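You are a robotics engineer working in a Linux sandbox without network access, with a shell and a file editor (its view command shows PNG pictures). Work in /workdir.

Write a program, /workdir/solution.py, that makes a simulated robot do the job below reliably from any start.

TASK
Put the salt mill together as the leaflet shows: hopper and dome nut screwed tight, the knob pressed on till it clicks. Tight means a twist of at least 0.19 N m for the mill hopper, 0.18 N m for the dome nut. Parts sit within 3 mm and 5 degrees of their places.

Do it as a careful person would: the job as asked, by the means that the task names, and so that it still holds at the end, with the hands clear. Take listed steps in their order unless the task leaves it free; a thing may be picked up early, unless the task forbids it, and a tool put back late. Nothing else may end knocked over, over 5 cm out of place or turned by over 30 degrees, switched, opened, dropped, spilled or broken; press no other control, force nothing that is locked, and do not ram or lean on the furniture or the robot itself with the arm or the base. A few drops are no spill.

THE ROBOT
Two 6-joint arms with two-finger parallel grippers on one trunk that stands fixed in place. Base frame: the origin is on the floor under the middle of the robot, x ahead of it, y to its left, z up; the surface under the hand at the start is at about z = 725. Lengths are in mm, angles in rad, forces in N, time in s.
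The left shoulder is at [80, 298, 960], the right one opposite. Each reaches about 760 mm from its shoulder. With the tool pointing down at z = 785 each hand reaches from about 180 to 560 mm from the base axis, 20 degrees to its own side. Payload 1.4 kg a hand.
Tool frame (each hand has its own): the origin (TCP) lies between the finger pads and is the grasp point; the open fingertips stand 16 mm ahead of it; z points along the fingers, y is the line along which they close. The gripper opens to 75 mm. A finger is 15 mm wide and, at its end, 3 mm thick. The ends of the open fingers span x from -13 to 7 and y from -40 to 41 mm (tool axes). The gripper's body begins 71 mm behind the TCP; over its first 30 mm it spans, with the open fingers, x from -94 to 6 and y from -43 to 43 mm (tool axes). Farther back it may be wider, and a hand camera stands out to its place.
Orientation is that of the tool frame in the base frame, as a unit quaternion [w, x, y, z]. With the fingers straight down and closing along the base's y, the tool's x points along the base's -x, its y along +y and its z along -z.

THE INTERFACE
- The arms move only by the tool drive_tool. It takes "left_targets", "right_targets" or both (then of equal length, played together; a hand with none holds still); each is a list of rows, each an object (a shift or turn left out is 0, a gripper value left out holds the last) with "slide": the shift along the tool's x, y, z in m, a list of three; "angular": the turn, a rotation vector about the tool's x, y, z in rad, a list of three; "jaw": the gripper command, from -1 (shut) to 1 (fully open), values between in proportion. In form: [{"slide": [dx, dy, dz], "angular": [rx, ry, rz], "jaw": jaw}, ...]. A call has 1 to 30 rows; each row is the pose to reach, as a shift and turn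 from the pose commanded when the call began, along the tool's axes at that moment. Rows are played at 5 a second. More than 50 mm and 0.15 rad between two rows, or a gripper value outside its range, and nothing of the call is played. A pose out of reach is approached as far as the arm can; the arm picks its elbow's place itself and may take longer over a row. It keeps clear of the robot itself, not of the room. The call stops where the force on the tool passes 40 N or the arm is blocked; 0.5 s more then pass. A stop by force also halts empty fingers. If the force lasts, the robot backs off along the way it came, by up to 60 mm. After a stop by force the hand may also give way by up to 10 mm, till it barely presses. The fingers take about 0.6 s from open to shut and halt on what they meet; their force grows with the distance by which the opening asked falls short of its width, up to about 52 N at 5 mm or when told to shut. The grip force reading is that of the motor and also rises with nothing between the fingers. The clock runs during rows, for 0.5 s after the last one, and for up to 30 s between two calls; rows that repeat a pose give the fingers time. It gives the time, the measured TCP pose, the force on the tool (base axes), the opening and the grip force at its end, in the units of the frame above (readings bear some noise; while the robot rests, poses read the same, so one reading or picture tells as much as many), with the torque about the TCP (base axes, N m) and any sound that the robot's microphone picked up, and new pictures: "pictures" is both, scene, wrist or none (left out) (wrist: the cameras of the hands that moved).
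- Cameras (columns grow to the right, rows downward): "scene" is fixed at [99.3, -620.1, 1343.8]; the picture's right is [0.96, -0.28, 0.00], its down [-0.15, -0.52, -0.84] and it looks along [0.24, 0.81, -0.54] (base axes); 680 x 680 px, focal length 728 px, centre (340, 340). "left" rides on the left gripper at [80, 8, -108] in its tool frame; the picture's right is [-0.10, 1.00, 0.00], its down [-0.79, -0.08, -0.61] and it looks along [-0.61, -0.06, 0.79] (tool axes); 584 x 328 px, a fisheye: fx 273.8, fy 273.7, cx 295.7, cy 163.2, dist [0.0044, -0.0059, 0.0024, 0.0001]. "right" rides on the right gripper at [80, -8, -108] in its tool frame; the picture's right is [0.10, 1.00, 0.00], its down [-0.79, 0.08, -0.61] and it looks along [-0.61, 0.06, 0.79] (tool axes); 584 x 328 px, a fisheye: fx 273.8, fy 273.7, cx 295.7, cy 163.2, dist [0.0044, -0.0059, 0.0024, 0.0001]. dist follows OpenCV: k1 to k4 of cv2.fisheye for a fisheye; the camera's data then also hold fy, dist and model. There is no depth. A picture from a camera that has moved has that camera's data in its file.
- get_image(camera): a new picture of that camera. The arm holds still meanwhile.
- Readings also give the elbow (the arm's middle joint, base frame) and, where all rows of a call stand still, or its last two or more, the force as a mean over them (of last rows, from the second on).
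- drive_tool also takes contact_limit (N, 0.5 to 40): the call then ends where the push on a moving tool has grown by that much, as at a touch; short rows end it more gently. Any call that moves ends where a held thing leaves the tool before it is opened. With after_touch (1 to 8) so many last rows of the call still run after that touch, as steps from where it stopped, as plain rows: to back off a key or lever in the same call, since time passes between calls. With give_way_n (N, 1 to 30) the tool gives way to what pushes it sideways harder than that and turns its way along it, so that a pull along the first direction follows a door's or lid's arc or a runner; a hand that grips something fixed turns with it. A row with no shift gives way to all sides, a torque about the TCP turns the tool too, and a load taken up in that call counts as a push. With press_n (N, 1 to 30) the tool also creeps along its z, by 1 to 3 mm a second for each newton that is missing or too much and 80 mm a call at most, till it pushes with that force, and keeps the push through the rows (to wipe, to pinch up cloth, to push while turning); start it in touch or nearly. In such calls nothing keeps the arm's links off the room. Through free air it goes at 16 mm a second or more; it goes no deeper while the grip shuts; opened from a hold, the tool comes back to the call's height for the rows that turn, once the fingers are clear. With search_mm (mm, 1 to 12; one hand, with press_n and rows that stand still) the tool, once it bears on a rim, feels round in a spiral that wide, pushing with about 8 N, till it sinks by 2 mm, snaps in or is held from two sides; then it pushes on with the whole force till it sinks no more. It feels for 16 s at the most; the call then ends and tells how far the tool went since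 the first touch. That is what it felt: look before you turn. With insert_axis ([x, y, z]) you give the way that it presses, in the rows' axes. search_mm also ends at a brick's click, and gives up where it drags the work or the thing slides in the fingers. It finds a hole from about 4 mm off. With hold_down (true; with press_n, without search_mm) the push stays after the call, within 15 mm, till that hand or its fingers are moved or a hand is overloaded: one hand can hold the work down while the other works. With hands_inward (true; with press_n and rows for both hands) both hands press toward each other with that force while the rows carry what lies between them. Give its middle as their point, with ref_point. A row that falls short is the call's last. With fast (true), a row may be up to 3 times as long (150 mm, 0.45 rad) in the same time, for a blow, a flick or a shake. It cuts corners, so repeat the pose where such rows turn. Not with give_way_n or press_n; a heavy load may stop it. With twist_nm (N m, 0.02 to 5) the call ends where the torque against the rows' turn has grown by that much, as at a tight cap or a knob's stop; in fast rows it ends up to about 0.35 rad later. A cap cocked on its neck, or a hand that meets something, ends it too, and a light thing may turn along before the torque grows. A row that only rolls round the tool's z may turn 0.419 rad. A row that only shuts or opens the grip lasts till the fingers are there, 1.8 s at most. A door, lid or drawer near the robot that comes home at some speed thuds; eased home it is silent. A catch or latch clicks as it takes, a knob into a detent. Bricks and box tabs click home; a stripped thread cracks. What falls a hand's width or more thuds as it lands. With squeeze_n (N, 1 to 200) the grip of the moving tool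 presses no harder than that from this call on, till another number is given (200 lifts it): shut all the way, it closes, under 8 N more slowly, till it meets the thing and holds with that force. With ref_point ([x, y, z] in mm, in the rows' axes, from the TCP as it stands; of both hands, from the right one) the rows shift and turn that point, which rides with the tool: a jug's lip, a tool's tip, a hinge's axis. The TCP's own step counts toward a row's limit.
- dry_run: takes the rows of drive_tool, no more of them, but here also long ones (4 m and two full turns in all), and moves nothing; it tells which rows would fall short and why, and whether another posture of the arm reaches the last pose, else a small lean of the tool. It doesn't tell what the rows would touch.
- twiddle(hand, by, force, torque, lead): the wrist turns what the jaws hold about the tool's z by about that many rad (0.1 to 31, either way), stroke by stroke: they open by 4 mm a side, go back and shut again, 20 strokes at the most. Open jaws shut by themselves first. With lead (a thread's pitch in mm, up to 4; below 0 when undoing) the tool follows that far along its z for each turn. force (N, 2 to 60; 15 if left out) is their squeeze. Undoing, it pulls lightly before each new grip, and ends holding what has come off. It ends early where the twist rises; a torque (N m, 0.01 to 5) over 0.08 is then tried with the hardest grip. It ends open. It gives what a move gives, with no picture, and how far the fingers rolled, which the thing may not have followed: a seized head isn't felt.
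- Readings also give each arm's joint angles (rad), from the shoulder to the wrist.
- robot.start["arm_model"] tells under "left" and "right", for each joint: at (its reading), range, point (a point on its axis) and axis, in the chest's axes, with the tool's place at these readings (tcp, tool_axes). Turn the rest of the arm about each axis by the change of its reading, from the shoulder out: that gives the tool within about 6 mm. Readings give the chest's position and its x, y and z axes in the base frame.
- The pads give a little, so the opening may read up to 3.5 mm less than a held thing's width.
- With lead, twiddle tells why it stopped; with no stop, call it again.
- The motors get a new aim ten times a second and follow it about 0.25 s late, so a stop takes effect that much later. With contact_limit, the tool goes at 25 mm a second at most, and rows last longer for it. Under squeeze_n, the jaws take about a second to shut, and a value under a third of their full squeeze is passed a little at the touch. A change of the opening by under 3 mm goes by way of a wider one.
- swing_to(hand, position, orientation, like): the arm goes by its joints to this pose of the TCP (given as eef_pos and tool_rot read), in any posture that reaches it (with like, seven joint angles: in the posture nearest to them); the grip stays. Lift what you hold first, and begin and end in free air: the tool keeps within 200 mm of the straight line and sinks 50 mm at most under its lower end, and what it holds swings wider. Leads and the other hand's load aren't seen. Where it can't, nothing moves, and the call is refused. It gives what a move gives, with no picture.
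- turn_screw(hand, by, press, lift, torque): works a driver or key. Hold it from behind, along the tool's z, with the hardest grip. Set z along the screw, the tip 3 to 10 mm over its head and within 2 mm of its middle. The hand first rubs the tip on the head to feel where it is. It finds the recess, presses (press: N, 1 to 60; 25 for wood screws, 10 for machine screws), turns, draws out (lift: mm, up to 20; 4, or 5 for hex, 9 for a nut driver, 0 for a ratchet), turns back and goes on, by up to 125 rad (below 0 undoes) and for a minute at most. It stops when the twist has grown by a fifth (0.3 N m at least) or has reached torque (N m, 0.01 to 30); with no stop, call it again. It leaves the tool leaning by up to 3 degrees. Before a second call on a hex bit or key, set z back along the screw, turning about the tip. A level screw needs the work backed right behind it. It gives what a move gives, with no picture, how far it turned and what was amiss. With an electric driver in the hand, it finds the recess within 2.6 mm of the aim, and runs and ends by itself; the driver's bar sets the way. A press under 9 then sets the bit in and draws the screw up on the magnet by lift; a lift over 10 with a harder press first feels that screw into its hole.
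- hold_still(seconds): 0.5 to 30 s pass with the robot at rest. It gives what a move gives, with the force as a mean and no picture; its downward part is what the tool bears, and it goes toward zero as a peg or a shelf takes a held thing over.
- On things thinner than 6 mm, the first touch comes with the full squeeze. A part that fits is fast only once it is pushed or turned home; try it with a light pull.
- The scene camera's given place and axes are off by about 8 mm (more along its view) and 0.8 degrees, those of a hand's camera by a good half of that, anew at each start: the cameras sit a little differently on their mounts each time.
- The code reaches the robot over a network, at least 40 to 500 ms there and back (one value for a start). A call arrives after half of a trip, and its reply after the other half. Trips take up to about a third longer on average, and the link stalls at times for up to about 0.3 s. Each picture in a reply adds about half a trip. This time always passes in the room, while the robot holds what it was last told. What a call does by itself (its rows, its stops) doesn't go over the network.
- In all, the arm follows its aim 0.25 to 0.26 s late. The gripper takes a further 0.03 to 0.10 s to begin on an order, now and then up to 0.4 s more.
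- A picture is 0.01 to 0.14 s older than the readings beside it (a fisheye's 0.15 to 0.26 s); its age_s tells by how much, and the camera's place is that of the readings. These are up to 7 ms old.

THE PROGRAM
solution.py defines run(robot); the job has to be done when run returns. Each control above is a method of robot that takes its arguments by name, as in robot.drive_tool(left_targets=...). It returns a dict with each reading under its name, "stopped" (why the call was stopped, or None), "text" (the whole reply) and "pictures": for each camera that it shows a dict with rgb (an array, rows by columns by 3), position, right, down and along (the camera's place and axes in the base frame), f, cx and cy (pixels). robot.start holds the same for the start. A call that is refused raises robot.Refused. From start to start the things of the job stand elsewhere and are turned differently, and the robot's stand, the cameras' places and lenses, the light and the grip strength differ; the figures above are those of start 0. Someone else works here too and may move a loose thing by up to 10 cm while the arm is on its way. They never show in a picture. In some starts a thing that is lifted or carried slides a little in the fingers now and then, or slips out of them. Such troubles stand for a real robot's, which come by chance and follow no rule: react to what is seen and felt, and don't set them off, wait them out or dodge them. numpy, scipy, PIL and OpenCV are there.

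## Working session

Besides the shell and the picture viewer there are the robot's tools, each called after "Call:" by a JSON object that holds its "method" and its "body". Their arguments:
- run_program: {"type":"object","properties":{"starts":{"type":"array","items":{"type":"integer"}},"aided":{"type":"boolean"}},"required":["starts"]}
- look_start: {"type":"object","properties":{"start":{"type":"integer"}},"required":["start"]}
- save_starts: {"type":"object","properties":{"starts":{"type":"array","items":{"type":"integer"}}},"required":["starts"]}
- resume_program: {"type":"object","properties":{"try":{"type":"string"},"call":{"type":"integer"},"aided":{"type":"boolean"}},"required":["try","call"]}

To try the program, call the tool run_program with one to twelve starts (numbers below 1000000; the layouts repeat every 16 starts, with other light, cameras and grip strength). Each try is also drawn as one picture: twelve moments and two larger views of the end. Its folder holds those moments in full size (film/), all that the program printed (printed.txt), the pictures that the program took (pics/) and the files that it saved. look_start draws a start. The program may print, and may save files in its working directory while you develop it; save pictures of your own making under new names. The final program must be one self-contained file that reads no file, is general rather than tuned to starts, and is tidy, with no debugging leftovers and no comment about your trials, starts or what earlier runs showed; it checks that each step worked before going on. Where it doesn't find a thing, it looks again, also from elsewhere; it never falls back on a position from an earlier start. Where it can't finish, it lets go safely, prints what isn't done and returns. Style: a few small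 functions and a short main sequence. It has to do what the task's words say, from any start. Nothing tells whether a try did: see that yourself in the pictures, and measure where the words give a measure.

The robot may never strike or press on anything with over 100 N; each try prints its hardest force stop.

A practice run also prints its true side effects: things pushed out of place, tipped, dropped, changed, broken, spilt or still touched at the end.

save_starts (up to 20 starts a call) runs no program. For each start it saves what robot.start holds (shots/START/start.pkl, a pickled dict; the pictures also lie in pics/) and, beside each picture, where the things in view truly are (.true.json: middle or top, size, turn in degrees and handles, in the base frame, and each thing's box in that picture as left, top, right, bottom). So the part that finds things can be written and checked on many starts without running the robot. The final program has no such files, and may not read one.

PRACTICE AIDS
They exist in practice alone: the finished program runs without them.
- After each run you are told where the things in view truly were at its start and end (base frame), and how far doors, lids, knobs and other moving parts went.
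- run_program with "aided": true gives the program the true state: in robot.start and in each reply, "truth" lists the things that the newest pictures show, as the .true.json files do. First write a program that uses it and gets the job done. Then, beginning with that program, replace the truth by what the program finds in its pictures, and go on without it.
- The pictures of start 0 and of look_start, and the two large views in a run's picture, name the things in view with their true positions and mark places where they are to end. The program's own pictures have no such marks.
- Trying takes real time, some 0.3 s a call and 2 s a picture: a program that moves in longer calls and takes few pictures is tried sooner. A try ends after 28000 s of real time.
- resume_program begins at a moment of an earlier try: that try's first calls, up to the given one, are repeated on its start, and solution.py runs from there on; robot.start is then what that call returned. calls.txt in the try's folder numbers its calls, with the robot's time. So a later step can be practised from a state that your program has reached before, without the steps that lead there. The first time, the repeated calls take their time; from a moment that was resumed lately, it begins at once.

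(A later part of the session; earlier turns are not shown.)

Call:
{"method": "run_program", "body": {"starts": [80,81,82,83,84,85,86,87,88,89,90,91], "aided": true}}

```text
start 80: the program ran to its end; ended at 858 s after 408 calls; force stops 0; side effects: none; picture: runs/027_start80/film.png
truly, at the start (base frame, mm): mill drawer middle [287.0, 266.0, 746.0], turned -164.0 degrees; burr ring middle [379.0, 165.0, 735.0], turned -90.0 degrees; mill spindle middle [386.0, 281.0, 791.0], turned -80.0 degrees; hopper lid middle [465.0, -87.0, 737.0], turned -145.0 degrees; thrust collar middle [266.0, -101.0, 729.0], turned 71.0 degrees; mill crank middle [382.0, -79.0, 735.0], turned -107.0 degrees; mill hopper middle [303.0, 149.0, 752.0], turned 112.0 degrees; dome nut middle [294.0, 32.0, 735.0], turned -20.0 degrees; crank knob middle [506.0, -179.0, 742.0], turned -73.0 degrees; ale bottle middle [365.0, 390.0, 828.0], turned -104.0 degrees; spindle rest middle [386.0, 281.0, 733.0], turned -80.0 degrees; ale bottle middle [470.0, 390.0, 828.0], turned -95.0 degrees; ale bottle middle [365.0, 490.0, 828.0], turned -82.0 degrees; handle end cap middle [280.0, 445.0, 734.0], turned -90.0 degrees; linen tray middle [548.0, -437.0, 762.0], turned -90.0 degrees; ale bottle middle [470.0, 490.0, 828.0], turned -70.0 degrees
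truly, at the end (base frame, mm): mill drawer middle [389.0, 29.0, 758.0], turned -85.0 degrees; burr ring middle [407.0, 31.0, 807.0], turned -102.0 degrees; mill spindle middle [407.0, 30.0, 847.0], turned -117.0 degrees; hopper lid middle [465.0, -87.0, 737.0], turned -145.0 degrees; thrust collar middle [266.0, -101.0, 729.0], turned 71.0 degrees; mill crank middle [363.0, -143.0, 735.0], turned -151.0 degrees; mill hopper middle [265.0, 78.0, 754.0], turned 107.0 degrees; dome nut middle [270.0, -30.0, 735.0], turned -52.0 degrees; crank knob middle [506.0, -179.0, 742.0], turned -73.0 degrees; ale bottle middle [365.0, 390.0, 828.0], turned -104.0 degrees; ale bottle middle [365.0, 490.0, 828.0], turned -82.0 degrees; ale bottle middle [470.0, 390.0, 828.0], turned -95.0 degrees; ale bottle middle [470.0, 490.0, 828.0], turned -70.0 degrees; handle end cap middle [280.0, 445.0, 734.0], turned -90.0 degrees; spindle rest middle [386.0, 281.0, 733.0], turned -80.0 degrees; linen tray middle [548.0, -437.0, 762.0], turned -90.0 degrees
Trying to put the drawer in: the drawer does not enter its bay
Trying to put the hopper on: the hopper was not found
Trying to put the hopper on: the hopper was not found
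Trying to put the hopper on: the hopper was not found
Trying to put the hopper on: the hopper was not found
Not done: put the hopper on
[408 858s] END real 925 cpu 70

start 81: the program ran to its end; ended at 1333 s after 693 calls; force stops 0; side effects: none; picture: runs/027_start81/film.png
truly, at the start (base frame, mm): mill drawer middle [468.0, 89.0, 746.0], turned 14.0 degrees; burr ring middle [552.0, 52.0, 735.0], turned -93.0 degrees; mill spindle middle [568.0, 190.0, 791.0], turned -101.0 degrees; hopper lid middle [365.0, 41.0, 737.0], turned 8.0 degrees; thrust collar middle [461.0, -283.0, 729.0], turned 138.0 degrees; mill crank middle [453.0, -217.0, 735.0], turned -172.0 degrees; mill hopper middle [373.0, 249.0, 752.0], turned -93.0 degrees; dome nut middle [354.0, -151.0, 735.0], turned 80.0 degrees; crank knob middle [424.0, -43.0, 742.0], turned 160.0 degrees; ale bottle middle [465.0, 290.0, 828.0], turned -104.0 degrees; handle end cap middle [380.0, 345.0, 734.0], turned -90.0 degrees; ale bottle middle [465.0, 390.0, 828.0], turned -82.0 degrees; ale bottle middle [570.0, 290.0, 828.0], turned -95.0 degrees; spindle rest middle [568.0, 190.0, 733.0], turned -101.0 degrees; salt mill base middle [550.0, -45.0, 766.0], turned -90.0 degrees; ale bottle middle [570.0, 390.0, 828.0], turned -70.0 degrees
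truly, at the end (base frame, mm): mill drawer middle [425.0, 24.0, 758.0], turned -94.0 degrees; mill spindle middle [443.0, 23.0, 848.0], turned 73.0 degrees; hopper lid middle [443.0, 22.0, 858.0], turned 22.0 degrees; thrust collar middle [444.0, 22.0, 879.0], turned 13.0 degrees; mill crank middle [441.0, -12.0, 894.0], turned -93.0 degrees; mill hopper middle [443.0, 23.0, 825.0], turned -136.0 degrees; dome nut middle [443.0, 22.0, 906.0], turned -144.0 degrees; crank knob middle [439.0, -48.0, 907.0], turned 167.0 degrees; ale bottle middle [465.0, 390.0, 828.0], turned -82.0 degrees; ale bottle middle [465.0, 290.0, 828.0], turned -104.0 degrees; handle end cap middle [380.0, 345.0, 734.0], turned -90.0 degrees; ale bottle middle [570.0, 390.0, 828.0], turned -70.0 degrees; ale bottle middle [570.0, 290.0, 828.0], turned -95.0 degrees; caddy base middle [515.0, 565.0, 736.0], turned -90.0 degrees; spindle rest middle [562.0, 191.0, 733.0], turned -101.0 degrees; salt mill base middle [443.0, 23.0, 766.0], turned -94.0 degrees
Trying to put the burr ring in: the burr ring is not where it was seen
ALL DONE
[693 1333s] END real 1864 cpu 84

start 82: the program ran to its end; ended at 1102 s after 608 calls; force stops 0; side effects: none; picture: runs/027_start82/film.png
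truly, at the start (base frame, mm): mill drawer middle [452.0, 102.0, 746.0], turned -83.0 degrees; burr ring middle [579.0, 133.0, 735.0], turned -91.0 degrees; mill spindle middle [609.0, 238.0, 791.0], turned -102.0 degrees; hopper lid middle [620.0, -117.0, 737.0], turned -18.0 degrees; thrust collar middle [441.0, -67.0, 729.0], turned 90.0 degrees; mill crank middle [522.0, -156.0, 735.0], turned 13.0 degrees; mill hopper middle [399.0, 5.0, 752.0], turned 120.0 degrees; dome nut middle [508.0, 209.0, 735.0], turned 42.0 degrees; crank knob middle [417.0, -143.0, 742.0], turned -131.0 degrees; ale bottle middle [515.0, 340.0, 828.0], turned -104.0 degrees; handle end cap middle [430.0, 395.0, 734.0], turned -90.0 degrees; ale bottle middle [515.0, 440.0, 828.0], turned -82.0 degrees; ale bottle middle [620.0, 340.0, 828.0], turned -95.0 degrees; spindle rest middle [609.0, 238.0, 733.0], turned -102.0 degrees; salt mill base middle [600.0, 5.0, 766.0], turned -90.0 degrees
truly, at the end (base frame, mm): mill drawer middle [441.0, 9.0, 758.0], turned -87.0 degrees; mill spindle middle [460.0, 9.0, 848.0], turned 80.0 degrees; hopper lid middle [460.0, 8.0, 858.0], turned 13.0 degrees; thrust collar middle [460.0, 9.0, 879.0], turned -82.0 degrees; mill crank middle [462.0, -25.0, 894.0], turned -86.0 degrees; mill hopper middle [459.0, 9.0, 825.0], turned 126.0 degrees; dome nut middle [460.0, 9.0, 906.0], turned 132.0 degrees; crank knob middle [465.0, -61.0, 907.0], turned -150.0 degrees; ale bottle middle [515.0, 340.0, 828.0], turned -104.0 degrees; ale bottle middle [515.0, 440.0, 828.0], turned -82.0 degrees; handle end cap middle [430.0, 395.0, 734.0], turned -90.0 degrees; ale bottle middle [620.0, 340.0, 828.0], turned -95.0 degrees; ale bottle middle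 [620.0, 440.0, 828.0], turned -70.0 degrees; spindle rest middle [603.0, 237.0, 733.0], turned -103.0 degrees; salt mill base middle [459.0, 9.0, 766.0], turned -87.0 degrees
ALL DONE
[608 1102s] END real 1717 cpu 69

start 83: the program ran to its end; ended at 1301 s after 596 calls; force stops 0; side effects: none; picture: runs/027_start83/film.png
truly, at the start (base frame, mm): mill drawer middle [377.0, 130.0, 746.0], turned -90.0 degrees; burr ring middle [521.0, 164.0, 735.0], turned -93.0 degrees; mill spindle middle [442.0, 223.0, 791.0], turned -79.0 degrees; hopper lid middle [363.0, -94.0, 737.0], turned -114.0 degrees; thrust collar middle [537.0, -201.0, 729.0], turned -24.0 degrees; mill crank middle [426.0, -209.0, 735.0], turned 19.0 degrees; mill hopper middle [354.0, 215.0, 752.0], turned 5.0 degrees; dome nut middle [304.0, 60.0, 735.0], turned -65.0 degrees; crank knob middle [326.0, -189.0, 742.0], turned -23.0 degrees; ale bottle middle [415.0, 340.0, 828.0], turned -104.0 degrees; spindle rest middle [442.0, 223.0, 733.0], turned -79.0 degrees; ale bottle middle [520.0, 340.0, 828.0], turned -95.0 degrees; ale bottle middle [415.0, 440.0, 828.0], turned -82.0 degrees; handle end cap middle [330.0, 395.0, 734.0], turned -90.0 degrees; salt mill base middle [500.0, 5.0, 766.0], turned -90.0 degrees; ale bottle middle [520.0, 440.0, 828.0], turned -70.0 degrees
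truly, at the end (base frame, mm): mill drawer middle [438.0, 31.0, 758.0], turned -86.0 degrees; hopper lid middle [456.0, 32.0, 858.0], turned -92.0 degrees; thrust collar middle [456.0, 32.0, 879.0], turned 173.0 degrees; mill crank middle [458.0, -2.0, 894.0], turned -86.0 degrees; mill hopper middle [456.0, 31.0, 825.0], turned -17.0 degrees; dome nut middle [456.0, 32.0, 906.0], turned 71.0 degrees; crank knob middle [461.0, -38.0, 907.0], turned -31.0 degrees; ale bottle middle [415.0, 340.0, 828.0], turned -104.0 degrees; ale bottle middle [415.0, 440.0, 828.0], turned -82.0 degrees; handle end cap middle [330.0, 395.0, 734.0], turned -90.0 degrees; ale bottle middle [520.0, 340.0, 828.0], turned -95.0 degrees; ale bottle middle [520.0, 440.0, 828.0], turned -70.0 degrees; spindle rest middle [441.0, 224.0, 733.0], turned -79.0 degrees; linen tray middle [598.0, -487.0, 762.0], turned -90.0 degrees; caddy base middle [465.0, 615.0, 736.0], turned -90.0 degrees; salt mill base middle [456.0, 31.0, 766.0], turned -86.0 degrees
ALL DONE
[596 1301s] END real 1932 cpu 68

start 84: the program ran to its end; ended at 1299 s after 747 calls; force stops 0; side effects: none; picture: runs/027_start84/film.png
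truly, at the start (base frame, mm): mill drawer middle [366.0, 278.0, 746.0], turned -38.0 degrees; burr ring middle [540.0, 279.0, 735.0], turned -92.0 degrees; mill spindle middle [523.0, 370.0, 791.0], turned -101.0 degrees; hopper lid middle [366.0, 82.0, 737.0], turned -85.0 degrees; thrust collar middle [366.0, 157.0, 729.0], turned -31.0 degrees; mill crank middle [444.0, -3.0, 735.0], turned -110.0 degrees; mill hopper middle [412.0, 396.0, 752.0], turned -6.0 degrees; dome nut middle [319.0, -75.0, 735.0], turned -70.0 degrees; crank knob middle [383.0, -38.0, 742.0], turned 114.0 degrees; salt mill base middle [500.0, 155.0, 766.0], turned -90.0 degrees; ale bottle middle [415.0, 490.0, 828.0], turned -104.0 degrees; handle end cap middle [330.0, 545.0, 734.0], turned -90.0 degrees; ale bottle middle [415.0, 590.0, 828.0], turned -82.0 degrees; ale bottle middle [520.0, 490.0, 828.0], turned -95.0 degrees; spindle rest middle [523.0, 370.0, 733.0], turned -101.0 degrees
truly, at the end (base frame, mm): mill drawer middle [441.0, 19.0, 758.0], turned -91.0 degrees; mill spindle middle [459.0, 18.0, 848.0], turned 135.0 degrees; hopper lid middle [459.0, 19.0, 858.0], turned -86.0 degrees; thrust collar middle [459.0, 18.0, 879.0], turned -143.0 degrees; mill crank middle [459.0, -16.0, 894.0], turned -90.0 degrees; mill hopper middle [459.0, 18.0, 825.0], turned -129.0 degrees; dome nut middle [459.0, 18.0, 906.0], turned 100.0 degrees; crank knob middle [459.0, -52.0, 907.0], turned 103.0 degrees; ale bottle middle [415.0, 490.0, 828.0], turned -104.0 degrees; ale bottle middle [520.0, 490.0, 828.0], turned -95.0 degrees; ale bottle middle [415.0, 590.0, 828.0], turned -82.0 degrees; spindle rest middle [520.0, 371.0, 733.0], turned -101.0 degrees; ale bottle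 middle [520.0, 590.0, 828.0], turned -70.0 degrees; linen tray middle [598.0, -337.0, 762.0], turned -90.0 degrees
ALL DONE
[747 1299s] END real 2121 cpu 78

start 85: the program ran to its end; ended at 1431 s after 612 calls; force stops 0; side effects: none; picture: runs/027_start85/film.png
truly, at the start (base frame, mm): mill drawer middle [346.0, 32.0, 746.0], turned 83.0 degrees; burr ring middle [527.0, 160.0, 735.0], turned -86.0 degrees; mill spindle middle [406.0, 151.0, 791.0], turned -91.0 degrees; hopper lid middle [492.0, -139.0, 737.0], turned -62.0 degrees; thrust collar middle [374.0, -249.0, 729.0], turned -37.0 degrees; mill crank middle [423.0, -163.0, 735.0], turned 90.0 degrees; mill hopper middle [317.0, 296.0, 752.0], turned 6.0 degrees; dome nut middle [335.0, -171.0, 735.0], turned 54.0 degrees; crank knob middle [385.0, -69.0, 742.0], turned -133.0 degrees; spindle rest middle [406.0, 151.0, 733.0], turned -91.0 degrees; ale bottle middle [415.0, 340.0, 828.0], turned -104.0 degrees; salt mill base middle [500.0, 5.0, 766.0], turned -90.0 degrees; ale bottle middle [520.0, 340.0, 828.0], turned -95.0 degrees; handle end cap middle [330.0, 395.0, 734.0], turned -90.0 degrees; ale bottle middle [415.0, 440.0, 828.0], turned -82.0 degrees; leaflet middle [667.0, 35.0, 830.0], turned -93.0 degrees
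truly, at the end (base frame, mm): mill drawer middle [438.0, 21.0, 758.0], turned -86.0 degrees; hopper lid middle [456.0, 23.0, 858.0], turned -41.0 degrees; thrust collar middle [456.0, 24.0, 879.0], turned 67.0 degrees; mill crank middle [458.0, -11.0, 894.0], turned -87.0 degrees; mill hopper middle [456.0, 23.0, 825.0], turned -78.0 degrees; dome nut middle [456.0, 23.0, 906.0], turned 147.0 degrees; crank knob middle [459.0, -47.0, 907.0], turned -140.0 degrees; ale bottle middle [415.0, 340.0, 828.0], turned -104.0 degrees; ale bottle middle [415.0, 440.0, 828.0], turned -82.0 degrees; handle end cap middle [330.0, 395.0, 734.0], turned -90.0 degrees; ale bottle middle [520.0, 340.0, 828.0], turned -95.0 degrees; ale bottle middle [520.0, 440.0, 828.0], turned -70.0 degrees; spindle rest middle [406.0, 151.0, 733.0], turned -91.0 degrees; linen tray middle [598.0, -487.0, 762.0], turned -90.0 degrees; caddy base middle [465.0, 615.0, 736.0], turned -90.0 degrees; salt mill base middle [456.0, 23.0, 766.0], turned -86.0 degrees
ALL DONE
[612 1431s] END real 2092 cpu 71

start 86: the program ran to its end; ended at 412 s after 241 calls; force stops 0; side effects: mill spindle is still touched; picture: runs/027_start86/film.png
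truly, at the start (base frame, mm): mill drawer middle [474.0, 154.0, 746.0], turned 38.0 degrees; burr ring middle [656.0, 101.0, 735.0], turned -76.0 degrees; mill spindle middle [618.0, 200.0, 791.0], turned -117.0 degrees; hopper lid middle [570.0, -121.0, 737.0], turned 149.0 degrees; thrust collar middle [422.0, -192.0, 729.0], turned -13.0 degrees; mill crank middle [467.0, 45.0, 735.0], turned -23.0 degrees; mill hopper middle [471.0, -74.0, 752.0], turned -52.0 degrees; dome nut middle [517.0, -204.0, 735.0], turned 142.0 degrees; crank knob middle [460.0, -248.0, 742.0], turned 12.0 degrees; ale bottle middle [515.0, 340.0, 828.0], turned -104.0 degrees; salt mill base middle [600.0, 5.0, 766.0], turned -90.0 degrees; handle end cap middle [430.0, 395.0, 734.0], turned -90.0 degrees; spindle rest middle [618.0, 200.0, 733.0], turned -117.0 degrees; ale bottle middle [620.0, 340.0, 828.0], turned -95.0 degrees; ale bottle middle [515.0, 440.0, 828.0], turned -82.0 degrees
truly, at the end (base frame, mm): mill drawer middle [450.0, 20.0, 758.0], turned -94.0 degrees; burr ring middle [469.0, 19.0, 807.0], turned -70.0 degrees; mill spindle middle [478.0, 13.0, 851.0], turned -138.0 degrees; hopper lid middle [570.0, -121.0, 737.0], turned 149.0 degrees; thrust collar middle [422.0, -192.0, 729.0], turned -13.0 degrees; mill crank middle [522.0, 242.0, 735.0], turned 67.0 degrees; mill hopper middle [468.0, -122.0, 752.0], turned -49.0 degrees; dome nut middle [517.0, -204.0, 735.0], turned 142.0 degrees; crank knob middle [460.0, -248.0, 742.0], turned 12.0 degrees; salt mill base middle [468.0, 19.0, 766.0], turned -94.0 degrees; leaflet middle [776.0, 5.0, 830.0], turned -90.0 degrees; spindle rest middle [614.0, 201.0, 733.0], turned -117.0 degrees; ale bottle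 middle [515.0, 340.0, 828.0], turned -104.0 degrees; ale bottle middle [620.0, 340.0, 828.0], turned -95.0 degrees; handle end cap middle [430.0, 395.0, 734.0], turned -90.0 degrees; ale bottle middle [515.0, 440.0, 828.0], turned -82.0 degrees
Trying to put the spindle in: it found no way there; nothing moved
Trying to put the spindle in: it found no way there; nothing moved
Trying to put the spindle in: it found no way there; nothing moved
Trying to put the spindle in: it found no way there; nothing moved
Not done: put the spindle in
Taking the hands away: it found no way there; nothing moved
[236 412s] END real 493 cpu 35

start 87: the program ran to its end; ended at 1187 s after 585 calls; force stops 0; side effects: none; picture: runs/027_start87/film.png
truly, at the start (base frame, mm): mill drawer middle [353.0, 148.0, 746.0], turned -104.0 degrees; burr ring middle [480.0, 157.0, 735.0], turned -116.0 degrees; mill spindle middle [471.0, 279.0, 791.0], turned -66.0 degrees; hopper lid middle [437.0, -97.0, 737.0], turned -34.0 degrees; thrust collar middle [308.0, -45.0, 729.0], turned -139.0 degrees; mill crank middle [371.0, 50.0, 735.0], turned 25.0 degrees; mill hopper middle [386.0, 291.0, 752.0], turned -179.0 degrees; dome nut middle [296.0, 231.0, 735.0], turned -178.0 degrees; crank knob middle [314.0, -160.0, 742.0], turned -62.0 degrees; ale bottle middle [415.0, 390.0, 828.0], turned -104.0 degrees; ale bottle middle [520.0, 390.0, 828.0], turned -95.0 degrees; spindle rest middle [471.0, 279.0, 733.0], turned -66.0 degrees; ale bottle middle [415.0, 490.0, 828.0], turned -82.0 degrees; handle end cap middle [330.0, 445.0, 734.0], turned -90.0 degrees; ale bottle middle [520.0, 490.0, 828.0], turned -70.0 degrees; salt mill base middle [500.0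, 55.0, 766.0], turned -90.0 degrees
truly, at the end (base frame, mm): mill drawer middle [430.0, 13.0, 758.0], turned -87.0 degrees; hopper lid middle [449.0, 14.0, 858.0], turned -19.0 degrees; thrust collar middle [449.0, 14.0, 879.0], turned 118.0 degrees; mill crank middle [451.0, -20.0, 894.0], turned -87.0 degrees; mill hopper middle [448.0, 14.0, 825.0], turned -154.0 degrees; dome nut middle [449.0, 14.0, 906.0], turned -48.0 degrees; crank knob middle [453.0, -56.0, 907.0], turned -81.0 degrees; ale bottle middle [415.0, 390.0, 828.0], turned -104.0 degrees; ale bottle middle [415.0, 490.0, 828.0], turned -82.0 degrees; handle end cap middle [330.0, 445.0, 734.0], turned -90.0 degrees; ale bottle middle [520.0, 390.0, 828.0], turned -95.0 degrees; ale bottle middle [520.0, 490.0, 828.0], turned -70.0 degrees; spindle rest middle [471.0, 279.0, 733.0], turned -66.0 degrees; linen tray middle [598.0, -437.0, 762.0], turned -90.0 degrees
Trying to put the dome nut on: the dome nut is not where it was seen
ALL DONE
[585 1187s] END real 1664 cpu 70

start 88: the program ran to its end; ended at 1241 s after 640 calls; force stops 0; side effects: none; picture: runs/027_start88/film.png
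truly, at the start (base frame, mm): mill drawer middle [341.0, 108.0, 746.0], turned -87.0 degrees; burr ring middle [510.0, 104.0, 735.0], turned -103.0 degrees; mill spindle middle [473.0, 211.0, 791.0], turned -92.0 degrees; hopper lid middle [294.0, -6.0, 737.0], turned -170.0 degrees; thrust collar middle [412.0, -202.0, 729.0], turned -2.0 degrees; mill crank middle [366.0, -131.0, 735.0], turned 26.0 degrees; mill hopper middle [333.0, 275.0, 752.0], turned -178.0 degrees; dome nut middle [541.0, -111.0, 735.0], turned 78.0 degrees; crank knob middle [362.0, 30.0, 742.0], turned 111.0 degrees; ale bottle middle [415.0, 340.0, 828.0], turned -104.0 degrees; ale bottle middle [520.0, 340.0, 828.0], turned -95.0 degrees; ale bottle middle [415.0, 440.0, 828.0], turned -82.0 degrees; spindle rest middle [473.0, 211.0, 733.0], turned -92.0 degrees; handle end cap middle [330.0, 395.0, 734.0], turned -90.0 degrees; salt mill base middle [500.0, 5.0, 766.0], turned -90.0 degrees; ale bottle middle [520.0, 440.0, 828.0], turned -70.0 degrees
truly, at the end (base frame, mm): mill drawer middle [440.0, 17.0, 758.0], turned -88.0 degrees; hopper lid middle [458.0, 19.0, 858.0], turned -154.0 degrees; thrust collar middle [458.0, 19.0, 879.0], turned -103.0 degrees; mill crank middle [459.0, -16.0, 894.0], turned -88.0 degrees; mill hopper middle [458.0, 18.0, 825.0], turned 93.0 degrees; dome nut middle [458.0, 18.0, 906.0], turned -95.0 degrees; crank knob middle [461.0, -52.0, 907.0], turned 96.0 degrees; ale bottle middle [415.0, 340.0, 828.0], turned -104.0 degrees; ale bottle middle [415.0, 440.0, 828.0], turned -82.0 degrees; handle end cap middle [330.0, 395.0, 734.0], turned -90.0 degrees; ale bottle middle [520.0, 340.0, 828.0], turned -95.0 degrees; ale bottle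 middle [520.0, 440.0, 828.0], turned -70.0 degrees; spindle rest middle [469.0, 212.0, 733.0], turned -92.0 degrees; linen tray middle [598.0, -487.0, 762.0], turned -90.0 degrees; caddy base middle [465.0, 615.0, 736.0], turned -90.0 degrees; salt mill base middle [458.0, 18.0, 766.0], turned -88.0 degrees
ALL DONE
[640 1240s] END real 1825 cpu 72

start 89: the program ran to its end; ended at 1299 s after 713 calls; force stops 0; side effects: none; picture: runs/027_start89/film.png
truly, at the start (base frame, mm): mill drawer middle [369.0, 106.0, 746.0], turned 82.0 degrees; burr ring middle [537.0, 215.0, 735.0], turned -85.0 degrees; mill spindle middle [515.0, 310.0, 791.0], turned -68.0 degrees; hopper lid middle [435.0, -4.0, 737.0], turned -106.0 degrees; thrust collar middle [539.0, -77.0, 729.0], turned 77.0 degrees; mill crank middle [441.0, -94.0, 735.0], turned 150.0 degrees; mill hopper middle [423.0, 242.0, 752.0], turned 90.0 degrees; dome nut middle [368.0, 25.0, 735.0], turned -76.0 degrees; crank knob middle [317.0, 15.0, 742.0], turned -73.0 degrees; ale bottle middle [415.0, 440.0, 828.0], turned -104.0 degrees; salt mill base middle [500.0, 105.0, 766.0], turned -90.0 degrees; spindle rest middle [515.0, 310.0, 733.0], turned -68.0 degrees; ale bottle middle [520.0, 440.0, 828.0], turned -95.0 degrees; handle end cap middle [330.0, 495.0, 734.0], turned -90.0 degrees; ale bottle middle [415.0, 540.0, 828.0], turned -82.0 degrees; linen tray middle [598.0, -387.0, 762.0], turned -90.0 degrees
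truly, at the end (base frame, mm): mill drawer middle [433.0, 25.0, 758.0], turned -86.0 degrees; mill spindle middle [451.0, 26.0, 848.0], turned 18.0 degrees; hopper lid middle [451.0, 26.0, 858.0], turned -96.0 degrees; thrust collar middle [451.0, 26.0, 879.0], turned -177.0 degrees; mill crank middle [452.0, -8.0, 894.0], turned -89.0 degrees; mill hopper middle [451.0, 26.0, 825.0], turned 62.0 degrees; dome nut middle [451.0, 26.0, 906.0], turned -23.0 degrees; crank knob middle [453.0, -44.0, 907.0], turned -86.0 degrees; ale bottle middle [415.0, 440.0, 828.0], turned -104.0 degrees; ale bottle middle [415.0, 540.0, 828.0], turned -82.0 degrees; handle end cap middle [330.0, 495.0, 734.0], turned -90.0 degrees; ale bottle middle [520.0, 440.0, 828.0], turned -95.0 degrees; spindle rest middle [511.0, 310.0, 733.0], turned -68.0 degrees; ale bottle middle [520.0, 540.0, 828.0], turned -70.0 degrees; linen tray middle [598.0, -387.0, 762.0], turned -90.0 degrees
Trying to draw the base within reach: the lid is not where it was seen
ALL DONE
[713 1299s] END real 1900 cpu 82

start 90: the program ran to its end; ended at 1262 s after 664 calls; force stops 0; side effects: none; picture: runs/027_start90/film.png
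truly, at the start (base frame, mm): mill drawer middle [351.0, 113.0, 746.0], turned 73.0 degrees; burr ring middle [480.0, 230.0, 735.0], turned -69.0 degrees; mill spindle middle [525.0, 314.0, 791.0], turned -82.0 degrees; hopper lid middle [403.0, 0.0, 737.0], turned -88.0 degrees; thrust collar middle [508.0, -21.0, 729.0], turned -21.0 degrees; mill crank middle [427.0, -73.0, 735.0], turned 2.0 degrees; mill hopper middle [371.0, 343.0, 752.0], turned 115.0 degrees; dome nut middle [340.0, 16.0, 735.0], turned 13.0 degrees; crank knob middle [311.0, -112.0, 742.0], turned 147.0 degrees; ale bottle middle [415.0, 440.0, 828.0], turned -104.0 degrees; salt mill base middle [500.0, 105.0, 766.0], turned -90.0 degrees; spindle rest middle [525.0, 314.0, 733.0], turned -82.0 degrees; ale bottle middle [520.0, 440.0, 828.0], turned -95.0 degrees; handle end cap middle [330.0, 495.0, 734.0], turned -90.0 degrees; ale bottle middle [415.0, 540.0, 828.0], turned -82.0 degrees; linen tray middle [598.0, -387.0, 762.0], turned -90.0 degrees
truly, at the end (base frame, mm): mill drawer middle [431.0, 19.0, 758.0], turned -90.0 degrees; mill spindle middle [449.0, 20.0, 847.0], turned 138.0 degrees; hopper lid middle [450.0, 19.0, 858.0], turned -69.0 degrees; thrust collar middle [449.0, 20.0, 879.0], turned -141.0 degrees; mill crank middle [450.0, -14.0, 894.0], turned -89.0 degrees; mill hopper middle [450.0, 19.0, 825.0], turned 25.0 degrees; dome nut middle [449.0, 20.0, 906.0], turned 145.0 degrees; crank knob middle [451.0, -50.0, 907.0], turned 123.0 degrees; ale bottle middle [415.0, 440.0, 828.0], turned -104.0 degrees; ale bottle middle [415.0, 540.0, 828.0], turned -82.0 degrees; handle end cap middle [330.0, 495.0, 734.0], turned -90.0 degrees; ale bottle middle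 [520.0, 440.0, 828.0], turned -95.0 degrees; ale bottle middle [520.0, 540.0, 828.0], turned -70.0 degrees; spindle rest middle [521.0, 314.0, 733.0], turned -82.0 degrees; linen tray middle [598.0, -387.0, 762.0], turned -90.0 degrees
Trying to put the drawer in: the drawer is not where it was seen
ALL DONE
[664 1262s] END real 1808 cpu 82

start 91: the program ran to its end; ended at 1475 s after 696 calls; force stops 0; side effects: none; picture: runs/027_start91/film.png
truly, at the start (base frame, mm): mill drawer middle [352.0, 90.0, 746.0], turned -93.0 degrees; burr ring middle [482.0, 71.0, 735.0], turned -81.0 degrees; mill spindle middle [463.0, 146.0, 791.0], turned -75.0 degrees; hopper lid middle [445.0, -221.0, 737.0], turned 61.0 degrees; thrust collar middle [454.0, -302.0, 729.0], turned -123.0 degrees; mill crank middle [336.0, -195.0, 735.0], turned 86.0 degrees; mill hopper middle [247.0, -127.0, 752.0], turned 99.0 degrees; dome nut middle [280.0, -244.0, 735.0], turned -101.0 degrees; crank knob middle [310.0, -33.0, 742.0], turned 45.0 degrees; salt mill base middle [450.0, -45.0, 766.0], turned -90.0 degrees; ale bottle middle [365.0, 290.0, 828.0], turned -104.0 degrees; spindle rest middle [463.0, 146.0, 733.0], turned -75.0 degrees; ale bottle middle [470.0, 290.0, 828.0], turned -95.0 degrees; handle end cap middle [280.0, 345.0, 734.0], turned -90.0 degrees; leaflet middle [630.0, -50.0, 830.0], turned -95.0 degrees; ale bottle middle [365.0, 390.0, 828.0], turned -82.0 degrees
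truly, at the end (base frame, mm): mill drawer middle [388.0, 19.0, 758.0], turned -91.0 degrees; hopper lid middle [407.0, 18.0, 858.0], turned 94.0 degrees; thrust collar middle [407.0, 19.0, 880.0], turned 163.0 degrees; mill crank middle [406.0, -16.0, 894.0], turned -91.0 degrees; mill hopper middle [406.0, 18.0, 825.0], turned 133.0 degrees; dome nut middle [407.0, 18.0, 906.0], turned 53.0 degrees; crank knob middle [406.0, -52.0, 907.0], turned 32.0 degrees; ale bottle middle [365.0, 390.0, 828.0], turned -82.0 degrees; ale bottle middle [365.0, 290.0, 828.0], turned -104.0 degrees; ale bottle middle [470.0, 390.0, 828.0], turned -70.0 degrees; ale bottle middle [470.0, 290.0, 828.0], turned -95.0 degrees; handle end cap middle [280.0, 345.0, 734.0], turned -90.0 degrees; caddy base middle [415.0, 565.0, 736.0], turned -90.0 degrees; spindle rest middle [459.0, 147.0, 733.0], turned -75.0 degrees; linen tray middle [548.0, -537.0, 762.0], turned -90.0 degrees; serving bowl middle [685.0, -215.0, 1105.0], turned 90.0 degrees
Trying to put the drawer in: the drawer is not where it was seen
Trying to put the crank on: stopped in row 6 (right hand): the held thing left the tool; the commanded pose is now the measured one
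ALL DONE
[696 1475s] END real 2004 cpu 87
```

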